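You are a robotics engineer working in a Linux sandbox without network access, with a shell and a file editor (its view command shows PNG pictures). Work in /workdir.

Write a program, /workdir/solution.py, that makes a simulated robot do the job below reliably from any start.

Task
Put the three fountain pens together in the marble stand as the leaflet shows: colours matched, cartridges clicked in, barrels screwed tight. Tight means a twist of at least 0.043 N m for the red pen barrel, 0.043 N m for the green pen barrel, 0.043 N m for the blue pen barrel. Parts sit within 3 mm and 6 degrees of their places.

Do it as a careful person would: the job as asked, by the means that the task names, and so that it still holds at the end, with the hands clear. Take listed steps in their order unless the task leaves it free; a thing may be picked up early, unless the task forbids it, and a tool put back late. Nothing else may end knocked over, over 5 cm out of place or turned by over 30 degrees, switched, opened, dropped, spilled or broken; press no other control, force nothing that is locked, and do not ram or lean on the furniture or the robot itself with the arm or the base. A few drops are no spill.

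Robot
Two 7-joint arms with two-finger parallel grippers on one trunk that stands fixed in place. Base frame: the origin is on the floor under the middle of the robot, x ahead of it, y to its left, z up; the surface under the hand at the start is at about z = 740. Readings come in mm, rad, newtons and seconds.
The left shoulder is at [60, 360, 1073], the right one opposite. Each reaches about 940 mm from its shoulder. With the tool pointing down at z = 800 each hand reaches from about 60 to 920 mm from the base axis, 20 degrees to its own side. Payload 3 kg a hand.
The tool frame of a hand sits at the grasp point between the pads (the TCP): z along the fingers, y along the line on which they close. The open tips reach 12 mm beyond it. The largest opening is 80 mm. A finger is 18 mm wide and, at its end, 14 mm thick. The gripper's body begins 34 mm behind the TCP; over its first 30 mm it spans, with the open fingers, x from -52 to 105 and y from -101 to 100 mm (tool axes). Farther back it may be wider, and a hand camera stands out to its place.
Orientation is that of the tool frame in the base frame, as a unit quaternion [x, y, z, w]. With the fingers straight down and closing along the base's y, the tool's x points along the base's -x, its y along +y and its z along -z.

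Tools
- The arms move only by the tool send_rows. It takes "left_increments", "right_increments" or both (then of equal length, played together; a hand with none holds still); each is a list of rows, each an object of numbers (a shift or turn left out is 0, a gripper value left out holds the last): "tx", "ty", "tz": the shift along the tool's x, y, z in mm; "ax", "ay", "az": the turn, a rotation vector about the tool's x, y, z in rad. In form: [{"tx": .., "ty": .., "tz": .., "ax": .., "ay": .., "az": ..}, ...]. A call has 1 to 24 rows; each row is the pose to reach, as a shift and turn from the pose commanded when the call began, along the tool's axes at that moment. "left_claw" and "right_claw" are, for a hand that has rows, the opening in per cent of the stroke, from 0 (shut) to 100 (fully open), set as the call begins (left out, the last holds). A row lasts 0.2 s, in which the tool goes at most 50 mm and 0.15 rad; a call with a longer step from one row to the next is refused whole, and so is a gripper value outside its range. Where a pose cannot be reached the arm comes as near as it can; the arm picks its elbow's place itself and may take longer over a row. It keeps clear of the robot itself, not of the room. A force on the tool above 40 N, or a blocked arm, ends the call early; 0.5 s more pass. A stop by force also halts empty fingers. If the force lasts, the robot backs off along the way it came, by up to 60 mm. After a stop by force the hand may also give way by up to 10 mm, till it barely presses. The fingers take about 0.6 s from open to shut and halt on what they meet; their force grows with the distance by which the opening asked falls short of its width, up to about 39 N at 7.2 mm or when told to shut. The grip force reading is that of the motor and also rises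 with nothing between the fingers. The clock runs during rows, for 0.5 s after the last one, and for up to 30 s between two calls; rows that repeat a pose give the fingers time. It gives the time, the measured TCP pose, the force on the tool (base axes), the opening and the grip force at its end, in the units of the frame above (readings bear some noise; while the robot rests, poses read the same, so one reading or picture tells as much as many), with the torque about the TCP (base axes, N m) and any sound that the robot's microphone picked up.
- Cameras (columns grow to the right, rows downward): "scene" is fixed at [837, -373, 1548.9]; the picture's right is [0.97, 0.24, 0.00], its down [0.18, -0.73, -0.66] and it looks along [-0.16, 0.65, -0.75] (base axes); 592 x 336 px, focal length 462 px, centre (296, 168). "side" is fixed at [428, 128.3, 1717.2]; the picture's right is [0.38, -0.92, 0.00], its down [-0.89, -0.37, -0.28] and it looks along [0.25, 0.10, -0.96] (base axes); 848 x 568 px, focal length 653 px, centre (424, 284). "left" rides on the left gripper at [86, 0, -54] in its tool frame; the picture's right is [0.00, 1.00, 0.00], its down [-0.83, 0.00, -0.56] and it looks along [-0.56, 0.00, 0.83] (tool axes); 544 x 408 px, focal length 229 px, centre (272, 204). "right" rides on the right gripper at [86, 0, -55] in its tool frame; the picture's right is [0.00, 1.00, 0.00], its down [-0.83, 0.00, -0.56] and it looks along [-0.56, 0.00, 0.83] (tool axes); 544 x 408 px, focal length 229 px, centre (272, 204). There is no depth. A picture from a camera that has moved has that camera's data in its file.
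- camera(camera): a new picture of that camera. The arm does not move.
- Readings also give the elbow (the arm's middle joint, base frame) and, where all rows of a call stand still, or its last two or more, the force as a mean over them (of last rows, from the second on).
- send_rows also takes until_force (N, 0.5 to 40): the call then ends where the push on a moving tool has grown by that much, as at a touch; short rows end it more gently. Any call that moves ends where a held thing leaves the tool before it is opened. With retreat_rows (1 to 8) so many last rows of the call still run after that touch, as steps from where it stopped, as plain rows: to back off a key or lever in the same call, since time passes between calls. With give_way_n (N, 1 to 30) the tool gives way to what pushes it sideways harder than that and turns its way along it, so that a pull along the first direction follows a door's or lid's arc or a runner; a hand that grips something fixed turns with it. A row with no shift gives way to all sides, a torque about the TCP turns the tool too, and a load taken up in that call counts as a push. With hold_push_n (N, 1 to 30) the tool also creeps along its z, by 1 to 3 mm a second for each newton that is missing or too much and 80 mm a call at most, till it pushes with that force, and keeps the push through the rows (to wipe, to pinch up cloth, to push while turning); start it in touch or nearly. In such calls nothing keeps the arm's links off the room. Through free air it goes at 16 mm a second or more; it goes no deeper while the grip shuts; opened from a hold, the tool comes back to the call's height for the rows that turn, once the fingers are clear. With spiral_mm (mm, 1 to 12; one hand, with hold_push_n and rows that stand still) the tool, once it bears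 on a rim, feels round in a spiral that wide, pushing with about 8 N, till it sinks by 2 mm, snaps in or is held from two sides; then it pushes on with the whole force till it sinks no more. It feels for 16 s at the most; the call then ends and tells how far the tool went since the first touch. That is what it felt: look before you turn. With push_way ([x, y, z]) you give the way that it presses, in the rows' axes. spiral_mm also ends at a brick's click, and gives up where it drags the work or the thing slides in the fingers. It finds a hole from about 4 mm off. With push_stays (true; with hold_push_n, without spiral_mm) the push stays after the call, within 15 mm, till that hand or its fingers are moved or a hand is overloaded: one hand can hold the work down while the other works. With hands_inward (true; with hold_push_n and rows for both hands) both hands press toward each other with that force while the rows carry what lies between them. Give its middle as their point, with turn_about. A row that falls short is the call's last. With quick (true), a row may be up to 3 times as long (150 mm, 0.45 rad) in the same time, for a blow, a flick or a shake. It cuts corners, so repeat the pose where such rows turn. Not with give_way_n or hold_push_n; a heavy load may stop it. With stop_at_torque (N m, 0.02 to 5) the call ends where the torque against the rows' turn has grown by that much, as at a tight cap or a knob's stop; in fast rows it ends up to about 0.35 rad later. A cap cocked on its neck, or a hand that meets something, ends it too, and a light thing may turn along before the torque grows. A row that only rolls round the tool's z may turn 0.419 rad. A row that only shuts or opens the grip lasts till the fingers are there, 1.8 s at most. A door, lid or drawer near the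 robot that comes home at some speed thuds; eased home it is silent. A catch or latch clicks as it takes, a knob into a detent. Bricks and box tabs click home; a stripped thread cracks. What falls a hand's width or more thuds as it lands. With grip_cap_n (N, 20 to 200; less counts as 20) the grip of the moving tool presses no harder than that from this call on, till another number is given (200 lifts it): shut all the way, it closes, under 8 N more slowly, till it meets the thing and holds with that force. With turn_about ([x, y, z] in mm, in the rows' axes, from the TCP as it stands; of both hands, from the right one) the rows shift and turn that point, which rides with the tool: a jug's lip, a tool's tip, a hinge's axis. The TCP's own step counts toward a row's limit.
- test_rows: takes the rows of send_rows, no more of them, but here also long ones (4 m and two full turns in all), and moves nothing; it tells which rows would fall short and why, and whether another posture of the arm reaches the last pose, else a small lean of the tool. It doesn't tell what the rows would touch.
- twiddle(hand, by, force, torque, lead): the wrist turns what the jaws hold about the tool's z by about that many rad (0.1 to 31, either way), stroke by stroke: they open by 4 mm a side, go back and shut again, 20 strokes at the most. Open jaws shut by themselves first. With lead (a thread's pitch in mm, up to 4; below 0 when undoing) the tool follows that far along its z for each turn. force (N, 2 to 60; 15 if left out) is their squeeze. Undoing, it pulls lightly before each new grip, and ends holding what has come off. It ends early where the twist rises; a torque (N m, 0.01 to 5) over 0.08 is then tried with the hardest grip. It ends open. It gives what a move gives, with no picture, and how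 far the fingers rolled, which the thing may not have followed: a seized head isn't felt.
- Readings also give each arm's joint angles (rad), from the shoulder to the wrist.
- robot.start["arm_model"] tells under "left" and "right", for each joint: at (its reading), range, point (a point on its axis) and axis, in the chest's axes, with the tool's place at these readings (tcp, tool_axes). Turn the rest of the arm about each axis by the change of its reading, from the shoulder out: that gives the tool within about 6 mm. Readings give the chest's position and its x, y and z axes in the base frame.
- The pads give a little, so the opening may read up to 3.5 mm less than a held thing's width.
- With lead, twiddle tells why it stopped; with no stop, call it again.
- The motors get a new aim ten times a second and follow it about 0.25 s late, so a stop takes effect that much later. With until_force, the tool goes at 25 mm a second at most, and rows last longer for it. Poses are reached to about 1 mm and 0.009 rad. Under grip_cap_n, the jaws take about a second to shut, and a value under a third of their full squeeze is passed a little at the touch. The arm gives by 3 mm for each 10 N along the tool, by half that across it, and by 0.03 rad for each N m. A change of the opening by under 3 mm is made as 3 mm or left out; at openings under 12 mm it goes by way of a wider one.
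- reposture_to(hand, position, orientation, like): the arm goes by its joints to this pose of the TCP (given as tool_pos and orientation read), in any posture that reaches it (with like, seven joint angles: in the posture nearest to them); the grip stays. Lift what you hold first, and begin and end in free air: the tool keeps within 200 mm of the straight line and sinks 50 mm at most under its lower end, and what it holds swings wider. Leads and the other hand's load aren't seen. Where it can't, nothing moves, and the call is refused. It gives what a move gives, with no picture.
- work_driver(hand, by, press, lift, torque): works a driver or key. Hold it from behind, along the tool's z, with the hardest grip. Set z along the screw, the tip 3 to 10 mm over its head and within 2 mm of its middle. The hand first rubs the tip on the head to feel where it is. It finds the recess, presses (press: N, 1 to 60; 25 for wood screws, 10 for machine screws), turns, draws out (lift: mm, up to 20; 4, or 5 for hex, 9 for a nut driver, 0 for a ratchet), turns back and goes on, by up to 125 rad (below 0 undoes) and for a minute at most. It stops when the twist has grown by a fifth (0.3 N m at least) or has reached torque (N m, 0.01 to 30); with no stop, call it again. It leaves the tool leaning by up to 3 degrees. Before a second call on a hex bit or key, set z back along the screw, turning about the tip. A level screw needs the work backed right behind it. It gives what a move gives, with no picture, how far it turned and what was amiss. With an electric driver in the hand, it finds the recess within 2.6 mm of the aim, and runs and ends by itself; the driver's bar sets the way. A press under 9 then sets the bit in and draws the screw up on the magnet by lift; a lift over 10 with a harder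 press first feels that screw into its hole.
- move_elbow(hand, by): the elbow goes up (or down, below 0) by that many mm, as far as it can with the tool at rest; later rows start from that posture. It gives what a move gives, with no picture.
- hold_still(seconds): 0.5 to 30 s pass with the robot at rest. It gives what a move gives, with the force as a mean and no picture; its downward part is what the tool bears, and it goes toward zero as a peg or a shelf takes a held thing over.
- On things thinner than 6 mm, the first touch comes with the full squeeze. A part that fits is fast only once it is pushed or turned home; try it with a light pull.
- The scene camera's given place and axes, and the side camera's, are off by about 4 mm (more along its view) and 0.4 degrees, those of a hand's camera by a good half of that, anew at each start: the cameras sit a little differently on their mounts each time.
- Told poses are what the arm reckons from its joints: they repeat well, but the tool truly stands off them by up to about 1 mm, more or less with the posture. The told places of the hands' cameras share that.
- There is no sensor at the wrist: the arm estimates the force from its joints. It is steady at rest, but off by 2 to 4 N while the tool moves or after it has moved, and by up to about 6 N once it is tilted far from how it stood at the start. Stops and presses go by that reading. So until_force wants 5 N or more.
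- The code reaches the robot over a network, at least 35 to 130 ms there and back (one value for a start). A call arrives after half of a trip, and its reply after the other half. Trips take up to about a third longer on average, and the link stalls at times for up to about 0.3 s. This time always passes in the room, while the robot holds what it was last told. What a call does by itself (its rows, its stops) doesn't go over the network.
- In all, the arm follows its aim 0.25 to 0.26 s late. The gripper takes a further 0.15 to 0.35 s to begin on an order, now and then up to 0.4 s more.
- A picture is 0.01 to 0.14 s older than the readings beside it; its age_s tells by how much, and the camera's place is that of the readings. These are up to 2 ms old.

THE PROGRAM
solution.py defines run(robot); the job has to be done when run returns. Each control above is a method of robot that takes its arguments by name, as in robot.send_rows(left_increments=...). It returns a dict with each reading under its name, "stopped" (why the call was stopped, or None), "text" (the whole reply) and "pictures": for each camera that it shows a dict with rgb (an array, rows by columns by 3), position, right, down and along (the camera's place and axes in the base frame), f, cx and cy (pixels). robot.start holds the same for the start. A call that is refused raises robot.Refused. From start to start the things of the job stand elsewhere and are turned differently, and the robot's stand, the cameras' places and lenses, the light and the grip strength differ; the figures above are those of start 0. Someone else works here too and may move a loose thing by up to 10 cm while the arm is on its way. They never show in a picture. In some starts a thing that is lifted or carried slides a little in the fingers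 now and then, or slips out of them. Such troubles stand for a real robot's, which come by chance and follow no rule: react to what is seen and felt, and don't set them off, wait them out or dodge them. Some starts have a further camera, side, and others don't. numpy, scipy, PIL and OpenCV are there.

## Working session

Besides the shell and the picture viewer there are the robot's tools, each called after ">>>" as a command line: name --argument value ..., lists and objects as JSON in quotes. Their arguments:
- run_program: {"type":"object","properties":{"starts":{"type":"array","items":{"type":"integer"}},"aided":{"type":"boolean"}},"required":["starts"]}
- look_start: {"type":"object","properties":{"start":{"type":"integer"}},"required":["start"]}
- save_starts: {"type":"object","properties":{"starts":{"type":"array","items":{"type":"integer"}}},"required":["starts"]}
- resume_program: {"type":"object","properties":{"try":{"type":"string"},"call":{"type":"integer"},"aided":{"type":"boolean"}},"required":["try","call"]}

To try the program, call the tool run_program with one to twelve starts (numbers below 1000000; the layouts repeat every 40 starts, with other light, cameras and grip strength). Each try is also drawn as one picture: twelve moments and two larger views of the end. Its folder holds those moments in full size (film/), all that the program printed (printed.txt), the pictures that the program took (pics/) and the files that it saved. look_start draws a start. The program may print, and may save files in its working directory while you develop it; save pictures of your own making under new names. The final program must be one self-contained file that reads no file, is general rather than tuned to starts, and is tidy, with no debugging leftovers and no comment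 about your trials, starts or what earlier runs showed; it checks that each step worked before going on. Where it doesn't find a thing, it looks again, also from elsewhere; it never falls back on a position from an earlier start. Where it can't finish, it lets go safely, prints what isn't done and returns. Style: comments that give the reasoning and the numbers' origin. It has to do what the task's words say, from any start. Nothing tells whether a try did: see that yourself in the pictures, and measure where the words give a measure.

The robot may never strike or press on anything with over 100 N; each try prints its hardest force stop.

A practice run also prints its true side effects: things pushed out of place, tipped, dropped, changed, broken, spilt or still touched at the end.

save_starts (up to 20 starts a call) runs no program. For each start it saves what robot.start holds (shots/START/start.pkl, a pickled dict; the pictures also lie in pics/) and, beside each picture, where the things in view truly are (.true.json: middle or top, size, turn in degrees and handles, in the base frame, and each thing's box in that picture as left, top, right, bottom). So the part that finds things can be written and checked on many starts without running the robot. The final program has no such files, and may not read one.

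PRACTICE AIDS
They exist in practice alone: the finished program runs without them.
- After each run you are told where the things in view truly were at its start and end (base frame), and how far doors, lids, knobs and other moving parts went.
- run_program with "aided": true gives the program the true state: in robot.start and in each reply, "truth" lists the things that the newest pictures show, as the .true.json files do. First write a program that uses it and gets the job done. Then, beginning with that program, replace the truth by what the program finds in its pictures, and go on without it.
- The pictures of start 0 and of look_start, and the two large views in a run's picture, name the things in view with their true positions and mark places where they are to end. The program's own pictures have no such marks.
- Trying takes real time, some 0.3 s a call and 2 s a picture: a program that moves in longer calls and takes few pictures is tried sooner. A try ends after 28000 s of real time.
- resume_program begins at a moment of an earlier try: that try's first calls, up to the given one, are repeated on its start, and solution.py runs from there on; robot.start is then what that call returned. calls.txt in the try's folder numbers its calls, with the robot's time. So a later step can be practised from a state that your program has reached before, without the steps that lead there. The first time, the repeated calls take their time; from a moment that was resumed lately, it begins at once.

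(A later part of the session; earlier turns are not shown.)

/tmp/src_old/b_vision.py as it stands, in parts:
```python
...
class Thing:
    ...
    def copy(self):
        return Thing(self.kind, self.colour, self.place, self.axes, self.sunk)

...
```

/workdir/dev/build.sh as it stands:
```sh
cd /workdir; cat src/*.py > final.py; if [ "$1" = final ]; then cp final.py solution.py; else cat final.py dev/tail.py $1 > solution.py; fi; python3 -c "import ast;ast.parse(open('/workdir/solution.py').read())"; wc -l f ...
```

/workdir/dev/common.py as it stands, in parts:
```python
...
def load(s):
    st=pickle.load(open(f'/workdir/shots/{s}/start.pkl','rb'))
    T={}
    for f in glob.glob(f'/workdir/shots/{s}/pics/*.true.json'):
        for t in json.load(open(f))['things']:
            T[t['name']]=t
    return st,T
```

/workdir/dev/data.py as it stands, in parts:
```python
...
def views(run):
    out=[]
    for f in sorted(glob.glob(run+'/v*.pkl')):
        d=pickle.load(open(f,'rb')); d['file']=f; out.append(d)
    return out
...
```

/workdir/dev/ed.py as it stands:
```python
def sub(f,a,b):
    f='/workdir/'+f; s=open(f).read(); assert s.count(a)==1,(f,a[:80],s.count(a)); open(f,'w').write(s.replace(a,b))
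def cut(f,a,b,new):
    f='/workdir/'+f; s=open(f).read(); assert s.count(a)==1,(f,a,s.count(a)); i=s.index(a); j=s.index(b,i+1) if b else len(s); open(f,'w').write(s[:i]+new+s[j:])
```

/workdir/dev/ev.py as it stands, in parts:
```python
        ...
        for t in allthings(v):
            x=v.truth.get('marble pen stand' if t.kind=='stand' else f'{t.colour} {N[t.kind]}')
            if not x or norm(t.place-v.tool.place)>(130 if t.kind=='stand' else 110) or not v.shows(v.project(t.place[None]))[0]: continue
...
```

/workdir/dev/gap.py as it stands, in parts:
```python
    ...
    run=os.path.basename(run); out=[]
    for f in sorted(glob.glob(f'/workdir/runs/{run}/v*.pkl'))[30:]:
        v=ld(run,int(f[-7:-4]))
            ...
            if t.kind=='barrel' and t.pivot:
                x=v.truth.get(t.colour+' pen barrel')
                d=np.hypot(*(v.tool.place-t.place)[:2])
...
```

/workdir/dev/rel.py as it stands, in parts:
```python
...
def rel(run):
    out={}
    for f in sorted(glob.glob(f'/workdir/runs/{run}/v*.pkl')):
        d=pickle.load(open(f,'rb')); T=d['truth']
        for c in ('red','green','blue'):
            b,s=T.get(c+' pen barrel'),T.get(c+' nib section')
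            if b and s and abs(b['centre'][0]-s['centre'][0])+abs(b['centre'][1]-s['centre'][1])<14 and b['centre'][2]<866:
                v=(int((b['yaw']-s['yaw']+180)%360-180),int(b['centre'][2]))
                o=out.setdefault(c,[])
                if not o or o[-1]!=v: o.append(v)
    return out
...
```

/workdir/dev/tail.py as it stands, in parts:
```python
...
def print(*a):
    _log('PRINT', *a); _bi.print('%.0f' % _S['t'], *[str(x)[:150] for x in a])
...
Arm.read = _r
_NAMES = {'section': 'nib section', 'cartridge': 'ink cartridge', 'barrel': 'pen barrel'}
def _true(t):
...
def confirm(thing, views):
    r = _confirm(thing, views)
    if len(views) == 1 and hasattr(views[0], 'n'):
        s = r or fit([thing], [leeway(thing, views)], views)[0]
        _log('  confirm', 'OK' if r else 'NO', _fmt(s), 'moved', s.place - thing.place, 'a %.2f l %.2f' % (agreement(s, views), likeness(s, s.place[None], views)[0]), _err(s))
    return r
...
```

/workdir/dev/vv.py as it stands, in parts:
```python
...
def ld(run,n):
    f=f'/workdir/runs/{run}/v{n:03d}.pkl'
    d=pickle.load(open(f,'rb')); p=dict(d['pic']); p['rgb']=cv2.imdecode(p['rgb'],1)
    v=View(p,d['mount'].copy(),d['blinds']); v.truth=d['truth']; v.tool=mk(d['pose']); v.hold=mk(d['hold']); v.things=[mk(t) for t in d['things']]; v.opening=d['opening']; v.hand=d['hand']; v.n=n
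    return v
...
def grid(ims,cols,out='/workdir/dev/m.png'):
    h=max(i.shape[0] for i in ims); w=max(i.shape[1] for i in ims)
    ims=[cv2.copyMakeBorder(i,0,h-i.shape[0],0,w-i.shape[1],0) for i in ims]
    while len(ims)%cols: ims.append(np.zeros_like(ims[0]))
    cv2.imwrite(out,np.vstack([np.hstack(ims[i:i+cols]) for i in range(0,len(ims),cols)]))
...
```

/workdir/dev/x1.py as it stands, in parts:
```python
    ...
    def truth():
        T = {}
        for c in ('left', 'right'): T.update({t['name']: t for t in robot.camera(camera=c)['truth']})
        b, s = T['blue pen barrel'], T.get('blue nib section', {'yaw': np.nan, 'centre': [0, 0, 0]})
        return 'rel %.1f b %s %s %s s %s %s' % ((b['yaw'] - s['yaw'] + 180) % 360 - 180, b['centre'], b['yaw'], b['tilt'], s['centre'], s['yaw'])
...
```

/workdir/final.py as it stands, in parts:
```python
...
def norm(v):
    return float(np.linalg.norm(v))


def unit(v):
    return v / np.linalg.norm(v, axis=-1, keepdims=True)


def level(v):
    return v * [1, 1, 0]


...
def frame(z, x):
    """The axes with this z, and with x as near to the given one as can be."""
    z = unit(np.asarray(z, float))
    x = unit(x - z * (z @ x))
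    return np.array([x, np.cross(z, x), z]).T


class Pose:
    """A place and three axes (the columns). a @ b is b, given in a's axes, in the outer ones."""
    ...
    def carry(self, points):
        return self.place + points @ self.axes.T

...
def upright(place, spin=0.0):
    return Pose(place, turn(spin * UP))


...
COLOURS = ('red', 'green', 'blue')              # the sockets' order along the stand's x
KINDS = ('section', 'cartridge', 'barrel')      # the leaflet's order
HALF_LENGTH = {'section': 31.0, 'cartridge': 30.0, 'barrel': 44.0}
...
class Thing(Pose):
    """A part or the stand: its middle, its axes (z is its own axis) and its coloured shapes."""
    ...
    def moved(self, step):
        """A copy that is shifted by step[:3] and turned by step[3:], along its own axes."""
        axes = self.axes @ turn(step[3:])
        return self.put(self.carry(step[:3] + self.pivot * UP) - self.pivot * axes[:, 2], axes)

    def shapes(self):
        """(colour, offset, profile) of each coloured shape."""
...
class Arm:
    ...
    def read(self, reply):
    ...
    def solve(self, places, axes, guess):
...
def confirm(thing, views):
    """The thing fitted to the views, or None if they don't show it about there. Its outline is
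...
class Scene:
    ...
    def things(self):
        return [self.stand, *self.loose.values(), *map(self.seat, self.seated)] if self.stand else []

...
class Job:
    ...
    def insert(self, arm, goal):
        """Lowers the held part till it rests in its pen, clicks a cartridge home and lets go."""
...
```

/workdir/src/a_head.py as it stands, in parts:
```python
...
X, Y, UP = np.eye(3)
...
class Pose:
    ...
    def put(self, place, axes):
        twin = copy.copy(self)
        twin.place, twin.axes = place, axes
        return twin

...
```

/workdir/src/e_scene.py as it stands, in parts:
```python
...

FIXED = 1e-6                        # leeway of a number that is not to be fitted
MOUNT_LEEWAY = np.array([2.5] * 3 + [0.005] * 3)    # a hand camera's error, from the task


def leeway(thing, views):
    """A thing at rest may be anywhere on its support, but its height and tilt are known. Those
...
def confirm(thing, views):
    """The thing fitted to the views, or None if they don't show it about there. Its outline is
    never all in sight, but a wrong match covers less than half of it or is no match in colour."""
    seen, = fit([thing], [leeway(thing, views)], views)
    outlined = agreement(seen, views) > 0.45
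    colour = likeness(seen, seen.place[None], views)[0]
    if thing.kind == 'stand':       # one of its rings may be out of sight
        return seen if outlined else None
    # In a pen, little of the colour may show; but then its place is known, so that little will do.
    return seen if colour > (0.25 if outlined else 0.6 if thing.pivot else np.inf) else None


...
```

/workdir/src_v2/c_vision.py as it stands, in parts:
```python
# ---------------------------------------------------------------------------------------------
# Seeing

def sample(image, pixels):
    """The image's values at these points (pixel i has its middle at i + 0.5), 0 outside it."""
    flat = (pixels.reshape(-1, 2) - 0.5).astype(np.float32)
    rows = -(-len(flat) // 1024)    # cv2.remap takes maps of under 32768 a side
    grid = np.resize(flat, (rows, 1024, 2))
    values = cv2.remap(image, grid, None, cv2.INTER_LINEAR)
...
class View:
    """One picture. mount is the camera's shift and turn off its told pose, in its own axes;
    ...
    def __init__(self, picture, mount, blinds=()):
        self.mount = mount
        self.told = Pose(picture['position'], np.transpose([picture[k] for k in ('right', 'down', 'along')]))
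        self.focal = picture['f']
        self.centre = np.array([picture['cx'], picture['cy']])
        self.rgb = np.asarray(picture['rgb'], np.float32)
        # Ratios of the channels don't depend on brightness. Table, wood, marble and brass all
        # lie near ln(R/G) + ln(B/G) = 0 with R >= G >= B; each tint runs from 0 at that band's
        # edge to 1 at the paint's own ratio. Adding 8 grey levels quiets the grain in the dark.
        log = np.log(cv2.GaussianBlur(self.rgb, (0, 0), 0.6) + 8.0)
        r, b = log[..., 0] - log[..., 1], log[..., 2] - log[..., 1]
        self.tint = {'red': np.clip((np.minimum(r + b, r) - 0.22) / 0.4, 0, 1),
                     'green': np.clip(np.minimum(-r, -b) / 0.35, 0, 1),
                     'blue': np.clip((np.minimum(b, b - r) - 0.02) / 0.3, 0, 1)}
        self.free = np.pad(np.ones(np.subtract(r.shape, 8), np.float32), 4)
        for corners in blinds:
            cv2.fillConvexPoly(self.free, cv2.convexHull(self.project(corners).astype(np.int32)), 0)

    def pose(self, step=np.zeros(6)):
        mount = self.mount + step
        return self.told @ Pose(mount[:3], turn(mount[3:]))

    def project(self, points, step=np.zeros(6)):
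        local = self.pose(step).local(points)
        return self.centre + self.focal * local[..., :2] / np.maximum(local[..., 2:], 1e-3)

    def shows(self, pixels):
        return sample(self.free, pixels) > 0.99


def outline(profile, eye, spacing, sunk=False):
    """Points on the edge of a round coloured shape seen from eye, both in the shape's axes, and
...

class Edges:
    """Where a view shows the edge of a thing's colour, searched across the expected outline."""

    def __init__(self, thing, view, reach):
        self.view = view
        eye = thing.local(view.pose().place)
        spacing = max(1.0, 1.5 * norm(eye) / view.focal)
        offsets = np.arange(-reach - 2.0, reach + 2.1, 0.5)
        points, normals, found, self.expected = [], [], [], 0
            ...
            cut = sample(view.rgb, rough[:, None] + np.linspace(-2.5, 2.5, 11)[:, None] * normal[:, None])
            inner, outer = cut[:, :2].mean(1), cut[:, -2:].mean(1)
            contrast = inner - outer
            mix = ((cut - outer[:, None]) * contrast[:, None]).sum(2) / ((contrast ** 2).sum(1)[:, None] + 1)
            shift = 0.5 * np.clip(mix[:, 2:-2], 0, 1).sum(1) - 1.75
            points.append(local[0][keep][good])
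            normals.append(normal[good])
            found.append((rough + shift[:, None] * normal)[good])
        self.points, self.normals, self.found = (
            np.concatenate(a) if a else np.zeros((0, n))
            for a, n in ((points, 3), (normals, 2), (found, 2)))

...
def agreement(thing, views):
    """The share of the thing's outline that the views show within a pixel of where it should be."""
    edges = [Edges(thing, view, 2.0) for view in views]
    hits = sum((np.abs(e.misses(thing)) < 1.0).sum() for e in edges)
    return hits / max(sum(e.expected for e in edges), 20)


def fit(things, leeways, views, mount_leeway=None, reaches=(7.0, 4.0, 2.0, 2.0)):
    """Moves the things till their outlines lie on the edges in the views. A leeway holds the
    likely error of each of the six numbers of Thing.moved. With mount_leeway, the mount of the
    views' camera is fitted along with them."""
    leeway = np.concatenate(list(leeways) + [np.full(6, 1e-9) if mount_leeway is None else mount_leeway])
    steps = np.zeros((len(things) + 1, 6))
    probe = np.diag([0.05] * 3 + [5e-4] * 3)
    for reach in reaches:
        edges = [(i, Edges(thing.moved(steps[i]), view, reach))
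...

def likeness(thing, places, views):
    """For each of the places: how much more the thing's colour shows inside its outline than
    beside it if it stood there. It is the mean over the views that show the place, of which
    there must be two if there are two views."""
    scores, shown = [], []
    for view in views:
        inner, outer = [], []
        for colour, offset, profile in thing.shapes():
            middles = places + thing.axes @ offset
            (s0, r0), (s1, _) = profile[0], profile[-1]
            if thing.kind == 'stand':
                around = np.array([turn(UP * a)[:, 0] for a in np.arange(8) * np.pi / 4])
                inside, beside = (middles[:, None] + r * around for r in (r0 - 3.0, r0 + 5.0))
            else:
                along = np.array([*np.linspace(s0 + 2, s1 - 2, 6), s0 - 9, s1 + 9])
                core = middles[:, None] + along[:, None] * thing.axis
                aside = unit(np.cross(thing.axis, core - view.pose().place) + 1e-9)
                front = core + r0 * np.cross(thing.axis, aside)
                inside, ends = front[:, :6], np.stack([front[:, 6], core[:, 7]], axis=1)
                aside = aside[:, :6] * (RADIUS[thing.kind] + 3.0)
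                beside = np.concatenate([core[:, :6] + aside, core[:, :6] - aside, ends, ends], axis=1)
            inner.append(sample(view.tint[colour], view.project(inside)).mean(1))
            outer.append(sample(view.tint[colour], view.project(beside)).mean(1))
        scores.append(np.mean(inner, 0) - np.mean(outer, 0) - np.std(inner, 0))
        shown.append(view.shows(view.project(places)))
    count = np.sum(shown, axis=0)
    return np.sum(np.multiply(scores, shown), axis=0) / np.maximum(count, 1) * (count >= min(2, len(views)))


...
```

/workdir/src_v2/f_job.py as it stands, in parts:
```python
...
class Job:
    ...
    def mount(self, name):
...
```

View /workdir/dev/m.png

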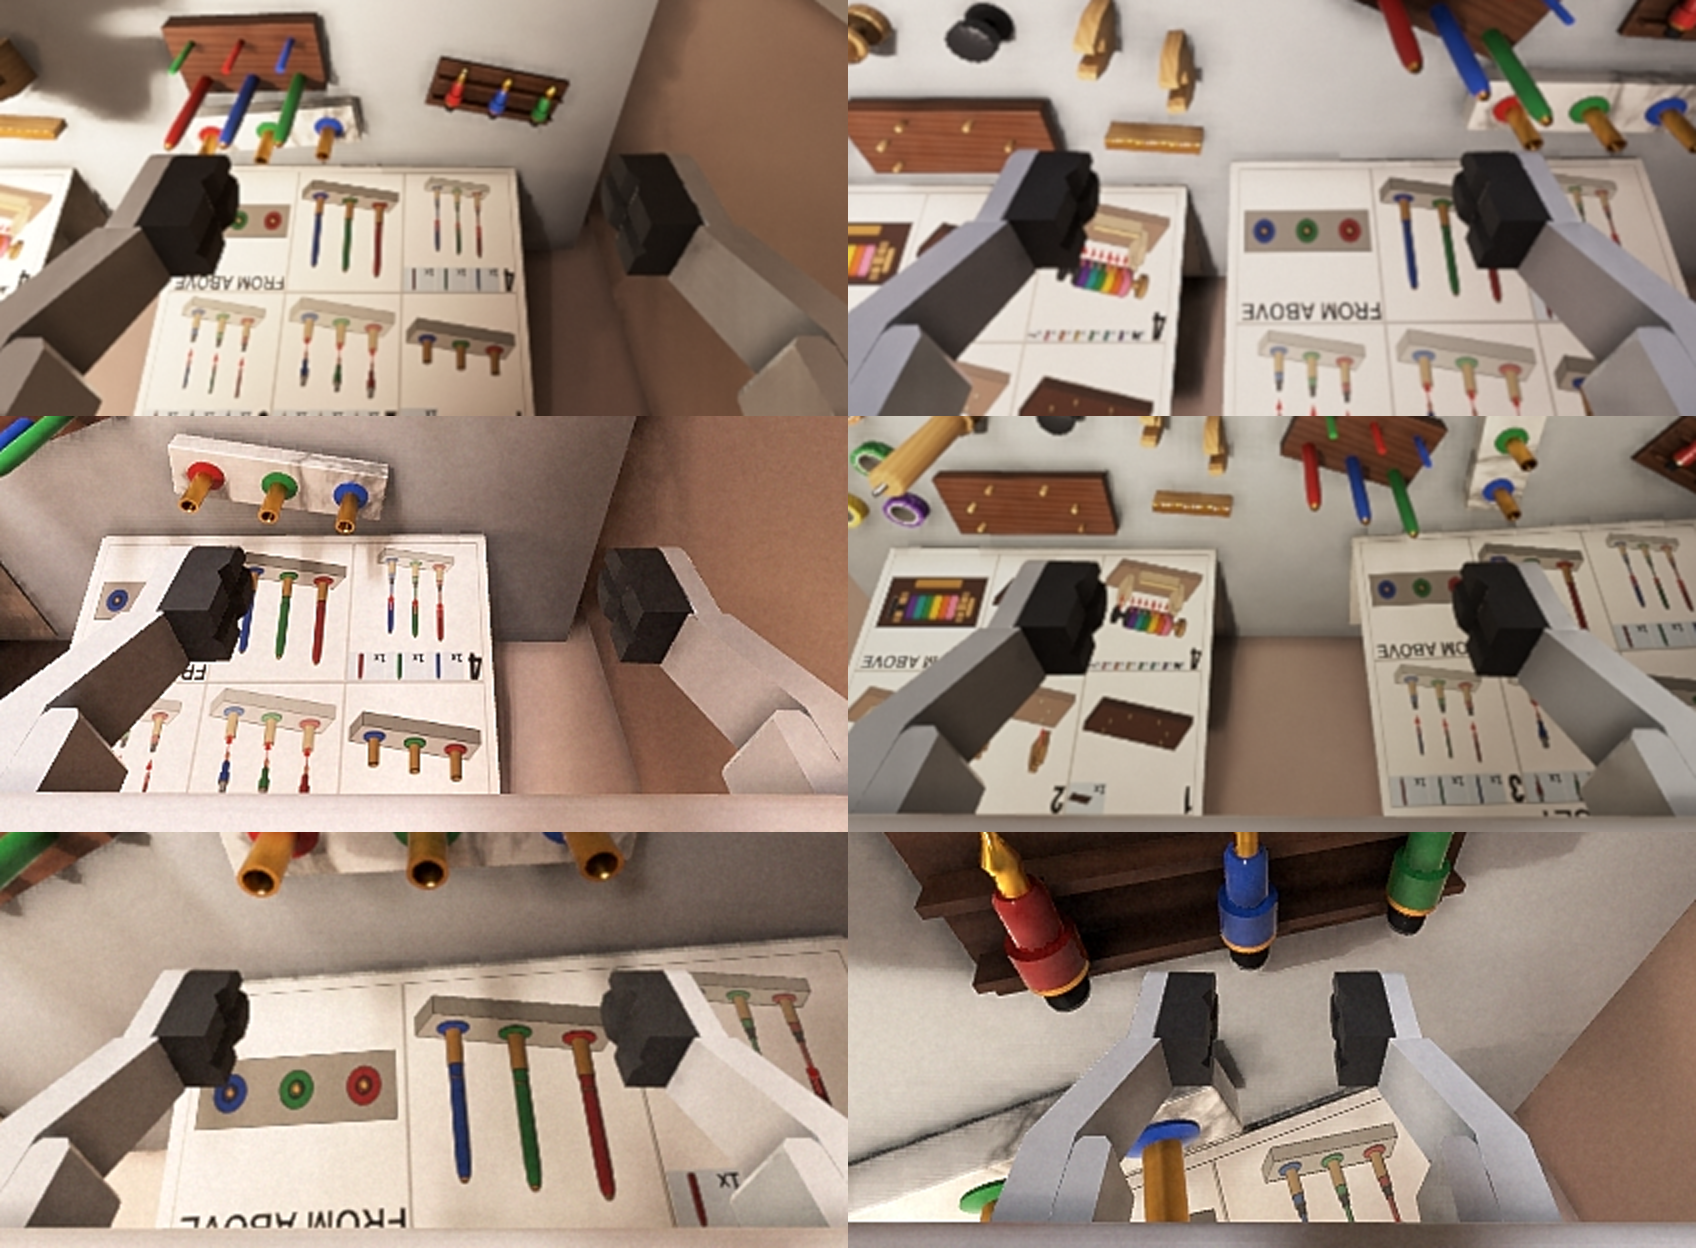

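```bash
cd /workdir; cp -r src src_v3; cat > /tmp/e1.py <<'E'
import sys; sys.path.insert(0,'/workdir/dev')
from ed import *
f='src/c_vision.py'
sub(f,'''                     'blue': np.clip((np.minimum(b, b - r) - 0.02) / 0.3, 0, 1)}
''','''                     'blue': np.clip((np.minimum(b, b - r) - 0.02) / 0.3, 0, 1),
                     'black': -log[..., 1]}
''')
cut(f,'class Edges:','        self.points, self.normals, self.found = (','''def outlines(thing, eye, spacing):
    """(colour, outline) of each of the thing's shapes. eye and the outlines are in its axes."""
    return [(colour, outline(profile, eye - offset, spacing, thing.sunk > 0) + offset)
            for colour, offset, profile in thing.shapes()]


class Pads(Pose):
    """The black rubber pads of a hand. They lie as near to its camera as a held part does."""
    # A pad's corners as the camera sees them, in tool axes with y counted from the pad's face.
    CORNERS = np.array([(8.8, 1.5, 12.0), (8.8, 7.6, 12.0), (8.8, 7.6, -6.5), (-8.8, 7.6, -6.5), (-8.8, 1.5, -6.5)])

    def __init__(self, tool, opening):
        super().__init__(tool.place, tool.axes)
        self.opening = opening

    def outlines(self):
        starts, ends = self.CORNERS[:-1] + self.opening / 2 * Y, self.CORNERS[1:] + self.opening / 2 * Y
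        shares = np.linspace(0.2, 0.8, 10)[:, None, None]
        edge = starts + shares * (ends - starts)
        points = np.array([edge, edge + 0.01 * (ends - starts), 0.9 * edge + 0.1 * starts.mean(0)])
        return [('black', points.reshape(3, -1, 3) * [1, side, 1]) for side in (1, -1)]


class Edges:
    """Where a view shows the edge of a thing's colour, searched across the expected outline."""

    def __init__(self, thing, view, reach):
        self.view = view
        eye = thing.local(view.pose().place)
        spacing = max(1.0, 1.5 * norm(eye) / view.focal)
        offsets = np.arange(-reach - 2.0, reach + 2.1, 0.5)
        points, normals, found, self.expected = [], [], [], 0
        for colour, local in thing.outlines() if isinstance(thing, Pads) else outlines(thing, eye, spacing):
            if not local.size:
                continue
            edge, along, inside = view.project(thing.carry(local))
            keep = view.shows(edge) & (np.abs(along - edge).sum(1) > 1e-6)
            if not keep.any():
                continue
            self.expected += keep.sum()
            edge, tangent = edge[keep], unit((along - edge)[keep])
            normal = tangent[:, ::-1] * [1, -1]
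            normal *= np.where(((edge - inside[keep]) * normal).sum(1) < 0, -1, 1)[:, None]
            # The colour ends where the tint drops most, the nearer place winning a tie.
            tint = sample(view.tint[colour], edge[:, None] + offsets[:, None] * normal[:, None])
            drop = tint[:, :-8] - tint[:, 8:]
            steep = tint[:, 3:-5] - tint[:, 5:-3]
            best = np.argmax(drop + steep - 0.3 * np.abs(offsets[4:-4]) / reach, axis=1)
            good = drop[np.arange(len(best)), best] > 0.3
            rough = edge + offsets[4:-4][best, None] * normal
            # The tint's edge shifts with the background's brightness. The half-way mix of the
            # two sides' colours doesn't, and the sum of the mix across the edge gives its place.
            cut = sample(view.rgb, rough[:, None] + np.linspace(-2.5, 2.5, 11)[:, None] * normal[:, None])
            inner, outer = cut[:, :2].mean(1), cut[:, -2:].mean(1)
            contrast = inner - outer
            mix = ((cut - outer[:, None]) * contrast[:, None]).sum(2) / ((contrast ** 2).sum(1)[:, None] + 1)
            shift = 0.5 * np.clip(mix[:, 2:-2], 0, 1).sum(1) - 1.75
            points.append(local[0][keep][good])
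            normals.append(normal[good])
            found.append((rough + shift[:, None] * normal)[good])
''')
cut(f,'def fit(','def likeness','''def fit(thing, leeway, views, reaches=(7.0, 4.0, 2.0, 2.0), marks=()):
    """Moves the thing till its outline lies on the edges in the views. The leeway holds the likely
    error of each of the six numbers of Thing.moved. marks are pairs of Pads and a view of them;
    with them, the mount of the views' camera is fitted as well."""
    leeway = np.concatenate([leeway, MOUNT_LEEWAY])
    step = np.zeros(12)
    free = np.arange(12 if marks else 6)
    nudges = np.diag(([0.05] * 3 + [5e-4] * 3) * 2)[free]

    def misses(nudge):
        now = thing.moved(step[:6] + nudge[:6])
        return np.concatenate([e.misses(now, nudge[6:]) for e in edges]
                              + [e.misses(pads, nudge[6:]) for pads, e in fixed])

    for reach in reaches:
        edges = [Edges(thing.moved(step[:6]), view, reach) for view in views]
        fixed = [(pads, Edges(pads, view, reach)) for pads, view in marks]
        for _ in range(3):
            miss = misses(np.zeros(12))
            slope = np.array([(misses(nudge) - miss) / nudge.sum() for nudge in nudges])
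            # Cauchy weights shed hidden and wrong edges. Neighbouring edge points err alike,
            # so each counts as if it were off by 1.5 pixels.
            weighted = slope / (1 + (miss / (0.3 * reach)) ** 2) / 1.5 ** 2
            prior = np.diag(leeway[free] ** -2.0)
            change = np.zeros(12)
            change[free] = -np.linalg.solve(prior + weighted @ slope.T, prior @ step[free] + weighted @ miss)
            step += change
            views[0].mount += change[6:]
    return thing.moved(step[:6])


''')
sub(f,'''# Seeing

''','''# Seeing

FIXED = 1e-6                        # leeway of a number that is not to be fitted
MOUNT_LEEWAY = np.array([2.5] * 3 + [0.005] * 3)    # a hand camera's error, from the task


''')
f='src/e_scene.py'
sub(f,'''FIXED = 1e-6                        # leeway of a number that is not to be fitted
MOUNT_LEEWAY = np.array([2.5] * 3 + [0.005] * 3)    # a hand camera's error, from the task


''','')
sub(f,"seen, = fit([thing], [leeway(thing, views)], views)","seen = fit(thing, leeway(thing, views), views)")
sub('dev/tail.py',"fit([thing], [leeway(thing, views)], views)[0]","fit(thing, leeway(thing, views), views)")
E
python3 /tmp/e1.py; cat > dev/padfit.py <<'E'
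from vv import *
from common import load
from scipy.optimize import least_squares
# joint fit of pad corners and per-picture mounts
items=[]
for s in range(40):
    st,T=load(s)
    for h in ('left','right'):
        tool=Pose(st[h+'_tool_pos'],Rotation.from_quat(st[h+'_orientation']).as_matrix())
        v=View(st['pictures'][h],np.zeros(6)); items.append((Pads(tool,st[h+'_grip_width']),v,s,h))
dummy=Thing('barrel','red',[0,0,5000],np.eye(3))
def setc(p): Pads.CORNERS=np.array([(p[0],1.5,p[1]),(p[0],p[2],p[1]),(p[0],p[3],p[4]),(-p[0],p[5],p[4]),(-p[0],1.5,p[4])])
p=np.array([8.8,12,7.6,7.6,-6.5,7.6])
for it in range(3):
    setc(p); H=np.zeros((6,6)); g=np.zeros(6); ag=[]
    for pads,v,s,h in items:
        v.mount[:]=0; fit(dummy,np.ones(6),[v],(14.,9.,5.,3.,2.),[(pads,v)]); ag.append(agreement(pads,[v]))
        if ag[-1]<.4: continue
        e=Edges(pads,v,2.5); allp=np.vstack([o[0] for _,o in pads.outlines()])
        idx=[np.argmin(np.abs(allp-q).sum(1)) for q in e.points]; m=e.misses(pads); J=[]
        for k in range(6):
            setc(p+np.eye(6)[k]*.01); q=np.vstack([o[0] for _,o in pads.outlines()])[idx]; setc(p)
            J.append((((v.project(pads.carry(q))-e.found)*e.normals).sum(1)-m)/.01)
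        K=np.array([(e.misses(pads,n)-m)/n.sum() for n in np.diag([.05]*3+[5e-4]*3)]); J=np.array(J)
        w=1/(1+(m/.6)**2)/1.5**2; P=np.diag(MOUNT_LEEWAY**-2.)
        A=P+(K*w)@K.T; B=(K*w)@J.T; b=P@v.mount+(K*w)@m
        H+=(J*w)@J.T-B.T@np.linalg.solve(A,B); g+=(J*w)@m-B.T@np.linalg.solve(A,b)
    M=np.array([v.mount for _,v,_,_ in items]); ag=np.array(ag)
    print(p,'agree',np.percentile(ag,[0,5,25,50]),'mean',M.mean(0)*[1,1,1,57,57,57],'sd',M.std(0)*[1,1,1,57,57,57])
    p=p-np.linalg.solve(H,g)
print(p,np.sqrt(np.diag(np.linalg.inv(H))))
ims=[]
for i in np.argsort(ag)[[0,1,2,40]]:
    pads,v,s,h=items[i]; im=cv2.resize(v.rgb[...,::-1].astype(np.uint8),None,fx=3,fy=3,interpolation=cv2.INTER_CUBIC)
    for _,o in pads.outlines():
        for q in v.project(pads.carry(o[0])): cv2.circle(im,tuple((q*3).astype(int).tolist()),1,(255,255,0),-1)
    ims.append(im[750:1080,330:1300])
grid(ims,2)
E
cd dev; python3 padfit.py
```

```text
[ 8.8 12.   7.6  7.6 -6.5  7.6] agree [0.34 0.54 0.64 0.71] mean [-0.17  1.94  1.36  0.   -0.01 -0.01] sd [1.5  1.64 3.   0.04 0.05 0.08]
[ 9.67 13.25  8.44  8.98 -5.    8.95] agree [0.39 0.7  0.72 0.72] mean [-0.16  0.14  0.14  0.   -0.01 -0.01] sd [1.55 1.59 3.15 0.04 0.06 0.1 ]
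[ 9.7  13.33  8.52  9.02 -4.95  8.97] agree [0.39 0.7  0.72 0.72] mean [-0.16  0.06  0.09  0.   -0.01 -0.01] sd [1.55 1.59 3.15 0.04 0.06 0.1 ]
[ 9.7  13.34  8.54  9.01 -4.96  8.97] [0.07 0.4  0.19 0.17 0.33 0.18]
```

View /workdir/dev/m.png

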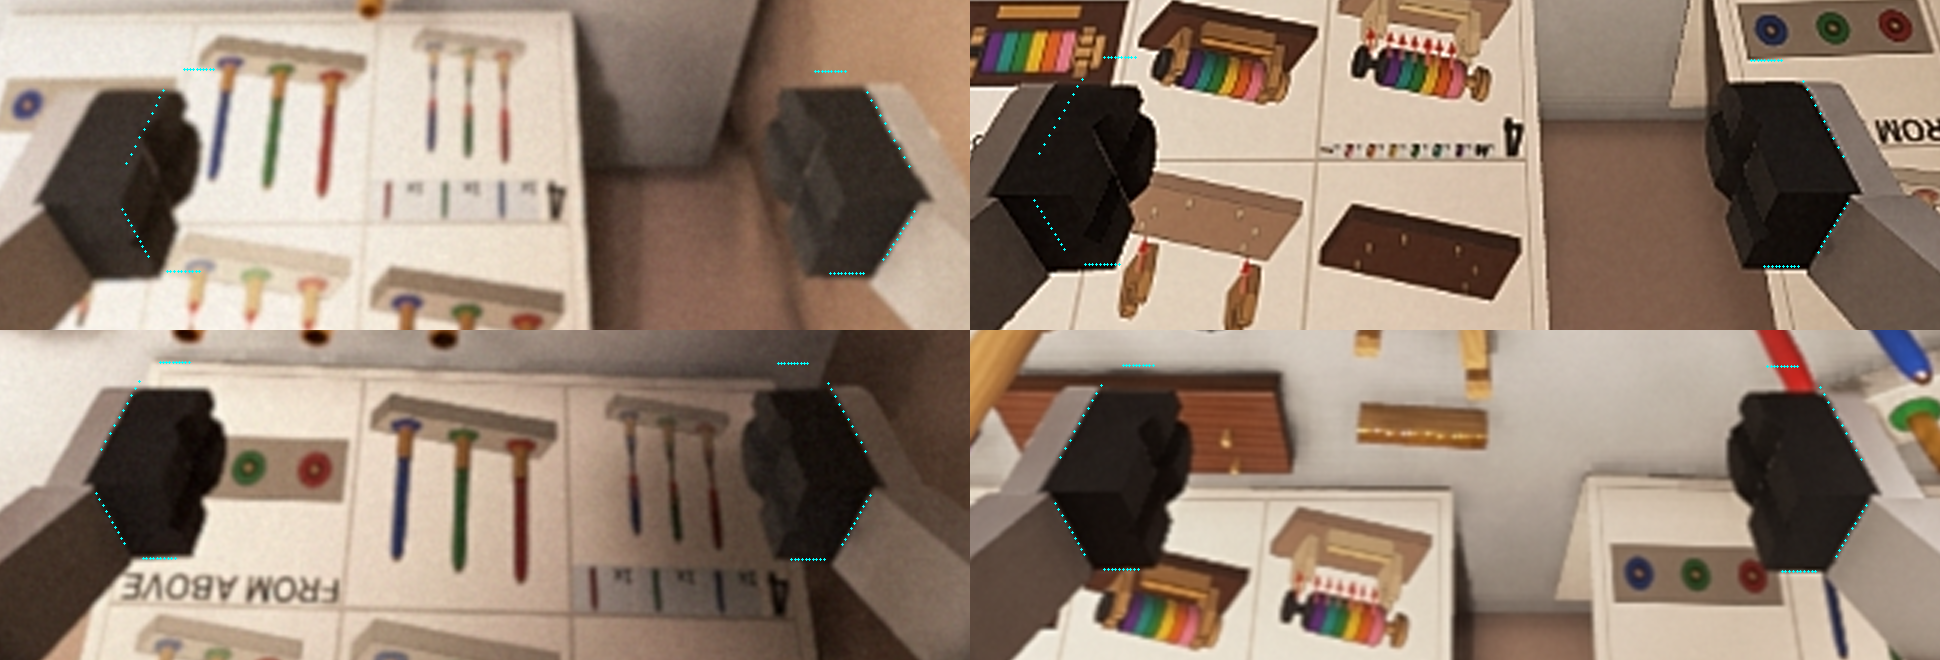

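```bash
cd /workdir; cat > /tmp/e2.py <<'E'
import sys; sys.path.insert(0,'/workdir/dev')
from ed import *
f='src/c_vision.py'
sub(f,'''MOUNT_LEEWAY = np.array([2.5] * 3 + [0.005] * 3)    # a hand camera's error, from the task''',
'''# A hand camera's error, from the task: about 2.3 mm, more of it along the view, and 0.25 degrees.
MOUNT_LEEWAY = np.array([1.6, 1.6, 3.2, 0.004, 0.004, 0.004])''')
sub(f,'''        return [('black', points.reshape(3, -1, 3) * [1, side, 1]) for side in (1, -1)]
''','''        return [('black', points.reshape(3, -1, 3) * [1, side, 1]) for side in (1, -1)]

    def camera_shift(self, views):
        """Roughly how far the camera sits off its place: the shift that makes the pads darkest
        inside their outline and lightest around it."""
        edge, _, inside = self.carry(np.concatenate([points for _, points in self.outlines()], axis=1))
        shifts = np.array(list(itertools.product(np.arange(-4, 4.1, 0.5), repeat=3))) * MOUNT_LEEWAY[:3]
        inner, outer = (views[0].project(points - (shifts @ views[0].pose().axes.T)[:, None])
                        for points in (inside, 2 * edge - inside))
        black = np.mean([view.tint['black'] for view in views], axis=0)
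        return shifts[np.argmax((sample(black, inner) - sample(black, outer)).sum(1))]
''')
sub('dev/padfit.py',"v.mount[:]=0; fit(dummy,np.ones(6),[v],(14.,9.,5.,3.,2.),[(pads,v)])","v.mount[:]=0; v.mount[:3]=pads.camera_shift([v]); fit(dummy,np.ones(6),[v],(5.,3.,2.),[(pads,v)])")
sub('dev/padfit.py',"p=np.array([8.8,12,7.6,7.6,-6.5,7.6])","p=np.array([9.7,8.,8.3,9,-5,9])")
sub(f,"    step = np.zeros(12)\n    free","    step = np.concatenate([np.zeros(6), views[0].mount])\n    free")
E
python3 /tmp/e2.py; cd dev; python3 padfit.py
```

```text
[ 9.7  8.   8.3  9.  -5.   9. ] agree [0.75 0.76 0.82 0.9 ] mean [-0.08  0.48  0.38  0.02 -0.    0.01] sd [1.46 1.41 3.32 0.05 0.08 0.06]
[ 9.62  8.78  8.84  9.05 -4.94  9.  ] agree [0.82 0.91 0.99 1.  ] mean [-0.08  0.09  0.16  0.01 -0.01  0.  ] sd [1.47 1.4  3.33 0.06 0.08 0.1 ]
[ 9.61  8.87  8.88  9.02 -4.97  8.97] agree [0.82 0.91 0.99 1.  ] mean [-0.08  0.06  0.16  0.   -0.01 -0.  ] sd [1.47 1.41 3.33 0.06 0.08 0.1 ]
[ 9.6   8.88  8.89  9.01 -4.98  8.96] [0.07 0.27 0.16 0.15 0.27 0.16]
```

View /workdir/dev/m.png

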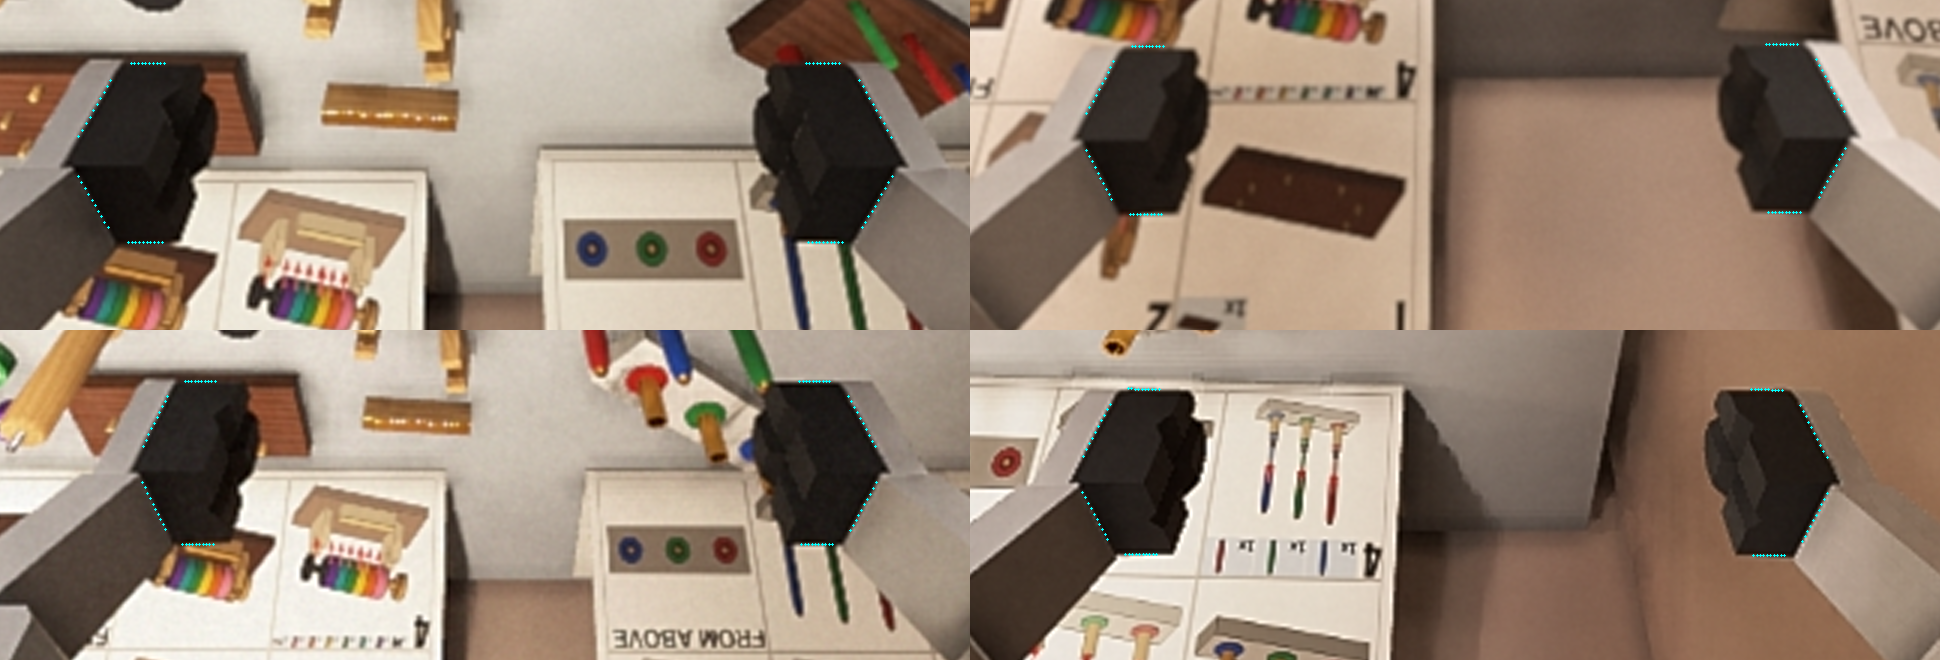

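```bash
cd /workdir; python3 - <<'E'
import sys; sys.path.insert(0,'/workdir/dev')
from ed import *
sub('src/c_vision.py',"[(8.8, 1.5, 12.0), (8.8, 7.6, 12.0), (8.8, 7.6, -6.5), (-8.8, 7.6, -6.5), (-8.8, 1.5, -6.5)]","[(9.6, 1.5, 8.9), (9.6, 9.0, 8.9), (9.6, 9.0, -5.0), (-9.6, 9.0, -5.0), (-9.6, 1.5, -5.0)]")
E
cat > dev/calev.py <<'E'
from vv import *
import re,os
N={'section': 'nib section', 'cartridge': 'ink cartridge', 'barrel': 'pen barrel'}
def bare(v):
    w=copy.copy(v); w.free=np.ones_like(v.free); return w
res={0:{},1:{}}; D=[]; PR=[]
for run in sys.argv[1:]:
    run=os.path.basename(run); L=open(f'/workdir/runs/{run}/log.txt').read().split('\n'); mounts={}
    for i,l in enumerate(L):
        if '  mount' in l:
            ns=[int(x) for x in re.findall(r'look \w+ v(\d+)','\n'.join(L[:i]))[-3:]]
            V=[ld(run,n) for n in ns]; m=np.zeros(6)
            for v in V: v.mount=m
            st=V[0].things[0]
            m[:3]=Pads(V[0].tool,V[0].opening).camera_shift(V); m0=m.copy()
            s=fit(st,leeway(st,V),V,marks=[(Pads(v.tool,v.opening),bare(v)) for v in V])
            old=ld(run,ns[-1]+1).mount if ld(run,ns[-1]+1).hand==V[0].hand else np.full(6,np.nan)
            print(run[4:],V[0].hand[0],V[0].opening,(m*[1,1,1,57,57,57]).round(2),'old-new',((old-m)*[1,1,1,57,57,57]).round(2),'%.2f %.2f'%(agreement(s,V),agreement(Pads(V[0].tool,V[0].opening),[bare(V[0])])))
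            mounts[V[0].hand]=m; D.append(old-m)
    for f in sorted(glob.glob(f'/workdir/runs/{run}/v*.pkl'))[6:]:
        v=ld(run,int(f[-7:-4]))
        if v.hand not in mounts or not v.mount.any(): continue
        for k in (0,1):
            if k: v.mount=mounts[v.hand]
            for t in v.things[1:]:
                x=v.truth.get(f'{t.colour} {N[t.kind]}')
                if x and not t.pivot and norm(level(t.place-v.tool.place))<14 and not v.hold:
                    s=confirm(t,[v])
                    if s: res[k].setdefault('pick '+t.kind,[]).append((s.place-x['centre'])@frame(UP,v.tool.axes[:,0]))
            if v.hold and (v.tool@v.hold).stands:
                t=v.tool@v.hold; x=v.truth.get(f'{t.colour} {N[t.kind]}')
                if x and x['tilt']<2:
                    g=upright(x['centre']); g=t.put(g.place,frame(UP,v.tool.axes[:,0]))
                    s=fit(g,np.array([5,5,.01,.001,.001,FIXED]),[v])
                    res[k].setdefault('hold '+t.kind,[]).append((s.place-x['centre'])@frame(UP,v.tool.axes[:,0]))
                    res[k].setdefault('holdy '+t.kind,[]).append(v.tool.local(s.place)*Y)
        if v.opening>20 and v.opening<30:
            p=Pads(v.tool,v.opening); b=bare(v); b.mount=v.mount.copy(); fit(Thing('barrel','red',[0,0,5000],np.eye(3)),np.ones(6),[b],(2.,),[(p,b)]); e=Edges(p,bare(v),2.); 
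            q=e.points; m=e.misses(p)
            PR.append([np.median(m[c]) if c.any() else np.nan for c in (q[:,2]>8.8,(q[:,0]>9.5)&(q[:,2]<8.8),np.abs(q[:,0])<9.5,q[:,0]<-9.5)])
print('mean old-new',np.nanmean(D,0)*[1,1,1,57,57,57],np.nanstd(D,0)*[1,1,1,57,57,57]); print('pad residual at 26',np.nanmean(PR,0),np.nanstd(PR,0))
for key in sorted(res[0]):
    print(key.ljust(16),*['| mean %s sd %s n %d'%(np.mean(res[k][key],0)[:2],np.std(res[k][key],0)[:2],len(res[k][key])) for k in (0,1)])
E
cd dev; python3 calev.py ../runs/020_* ../runs/019_*
```

```text
start0 l 80.0 [ 0.63 -2.15  4.71  0.1   0.09  0.2 ] old-new [ 0.26  0.55 -0.07  0.12 -0.03 -0.18] 0.76 0.25
start1 l 80.0 [ 0.27  0.02  1.52  0.05 -0.05 -0.04] old-new [-0.23  0.17  0.08  0.05  0.05  0.04] 0.75 0.60
start12 l 80.1 [-0.3   0.25  5.04  0.08 -0.16  0.05] old-new [-0.58 -0.27 -0.   -0.06  0.14 -0.05] 0.77 0.57
start23 r 80.0 [-2.02  0.53 -0.91 -0.46  0.06  0.1 ] old-new [ 0.44  1.84 -0.61  0.37 -0.09 -0.08] 0.76 0.89
start25 l 80.0 [-0.17 -0.71  5.64 -0.23 -0.23  0.13] old-new [-0.61  1.09  0.    0.26  0.18 -0.14] 0.78 0.49
start3 l 80.1 [ 2.34 -0.18  3.68 -0.34  0.17 -0.09] old-new [ 0.42  1.14  0.79  0.36 -0.13  0.07] 0.75 0.74
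start4 l 79.9 [ 1.35 -0.91  4.74  0.16  0.06 -0.12] old-new [-0.13  0.02 -0.33 -0.03  0.01  0.14] 0.76 0.95
start6 r 80.0 [ 1.13  2.    2.17  0.02 -0.11  0.09] old-new [nan nan nan nan nan nan] 0.79 0.76
start6 l 80.0 [ 1.81 -2.83 -0.94  0.08  0.25 -0.02] old-new [ 0.48 -0.21  0.9   0.03 -0.12  0.05] 0.76 0.64
start7 r 80.0 [ 0.12 -1.3  -1.68 -0.48 -0.18  0.09] old-new [-0.82  1.63  0.2   0.38  0.18 -0.07] 0.79 0.76
start7 l 26.0 [-0.35 -0.83  1.76  0.03 -0.04  0.02] old-new [-0.11  0.27 -1.    0.01  0.03 -0.02] 0.79 0.01
start9 r 80.1 [-1.04 -0.93  0.56 -0.09 -0.26 -0.17] old-new [nan nan nan nan nan nan] 0.75 0.25
start0 l 80.0 [ 0.26 -2.51  4.87  0.05  0.22  0.06] old-new [ 0.64  0.9  -0.28  0.18 -0.14 -0.03] 0.77 0.25Traceback (most recent call last):
  File "/workdir/dev/calev.py", line 28, in <module>
    s=confirm(t,[v])
  File "<string>", line 746, in confirm
  File "<string>", line 738, in leeway
AttributeError: 'Thing' object has no attribute 'fallen'
```

```bash
cd /workdir/dev; cat > cal2.py <<'E'
from vv import *
import re,os
def bare(v):
    w=copy.copy(v); w.free=np.ones_like(v.free); return w
dummy=Thing('barrel','red',[0,0,5000],np.eye(3))
for run in sys.argv[1:]:
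    run=os.path.basename(run); L=open(f'/workdir/runs/{run}/log.txt').read().split('\n')
    for i,l in enumerate(L):
        if '  mount' in l:
            ns=[int(x) for x in re.findall(r'look \w+ v(\d+)','\n'.join(L[:i]))[-3:]]
            V=[ld(run,n) for n in ns]; out=[]
            for v in V:
                b=bare(v); b.mount=np.zeros(6); p=Pads(v.tool,v.opening); b.mount[:3]=p.camera_shift([b]); fit(dummy,np.ones(6),[b],(5.,3.,2.),[(p,b)])
                out.append('%s %.2f'%(b.mount[:3].round(1),agreement(p,[b])))
            print(run[4:],V[0].hand[0],V[0].opening,*out,l.split('mount')[1])
E
python3 cal2.py ../runs/020_*
```

```text
start0 l 80.0 [ 0.1 -1.   4.8] 0.88 [ 0.2 -2.3  4.4] 0.93 [ 0.9 -2.6  4.3] 0.88  [ 0.9 -1.6  4.6] [2.3 0.6 0.3]
start1 l 80.0 [-0.3 -0.5  1.1] 1.00 [ 0.2 -0.1  1.4] 1.00 [0.3 0.1 1.8] 1.00  [0.  0.2 1.6] [ 1. -0. -0.]
start12 l 80.1 [-0.3 -0.4  4.6] 0.97 [-0.5  0.4  5.3] 1.00 [-1.4  0.4  5.5] 0.85  [-0.9 -0.   5. ] [ 0.2 -0.2  0.1]
start23 r 80.0 [-2.   1.5 -0.9] 1.00 [-1.9  1.1 -1.4] 1.00 [-1.6  0.9 -0.9] 0.88  [-1.6  2.4 -1.5] [-1.  -0.3  0.1]
start25 l 80.0 [-1.6 -0.4  5. ] 0.99 [-0.6 -0.5  5.2] 0.90 [-0.4 -0.2  5.6] 0.90  [-0.8  0.4  5.6] [ 0.3 -0.5 -0.2]
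start3 l 80.1 [1.8 0.7 4.1] 1.00 [2.5 0.3 3.3] 0.96 [3.3 0.2 3.5] 0.95  [2.8 1.  4.5] [ 0.2  0.5 -0.3]
start4 l 79.9 [ 1.7 -1.2  4.7] 1.00 [ 1.2 -0.2  5.4] 0.95 [ 0.6 -1.2  4.7] 1.00  [ 1.2 -0.9  4.4] [1.3 0.7 0.2]
start6 r 80.0 [1.  1.6 1.8] 1.00 [0.9 2.  2.3] 1.00 [0.1 2.3 2.2] 0.90  [-0.1  1.6  2.9] [-0.3  1.1  0.8]
start6 l 80.0 [ 2.3 -2.6 -1.2] 0.86 [ 1.8 -3.  -1.5] 0.94 [ 2.1 -3.6 -1.6] 0.89  [ 2.3 -3.  -0. ] [1.1 1.3 0.3]
start7 r 80.0 [-0.5 -0.6 -2.5] 0.99 [-0.2 -0.8 -2.3] 1.00 [-0.1 -0.2 -1.8] 0.90  [-0.7  0.3 -1.5] [-1.   0.   0.2]
start7 l 26.0 [ 0.6 -1.4  1.9] 0.65 [-0.7 -0.4  2.5] 0.75 [-1.4 -0.7  2. ] 0.62  [-0.5 -0.6  0.8] [ 0.4 -0.1 -0.1]
start9 r 80.1 [-1.7  0.   0.3] 1.00 [-1.6 -1.  -0.2] 1.00 [-0.7 -1.1 -0.2] 0.96  [-0.9  0.1  0.7] [ 1.5 -2.9 -1.8]
```

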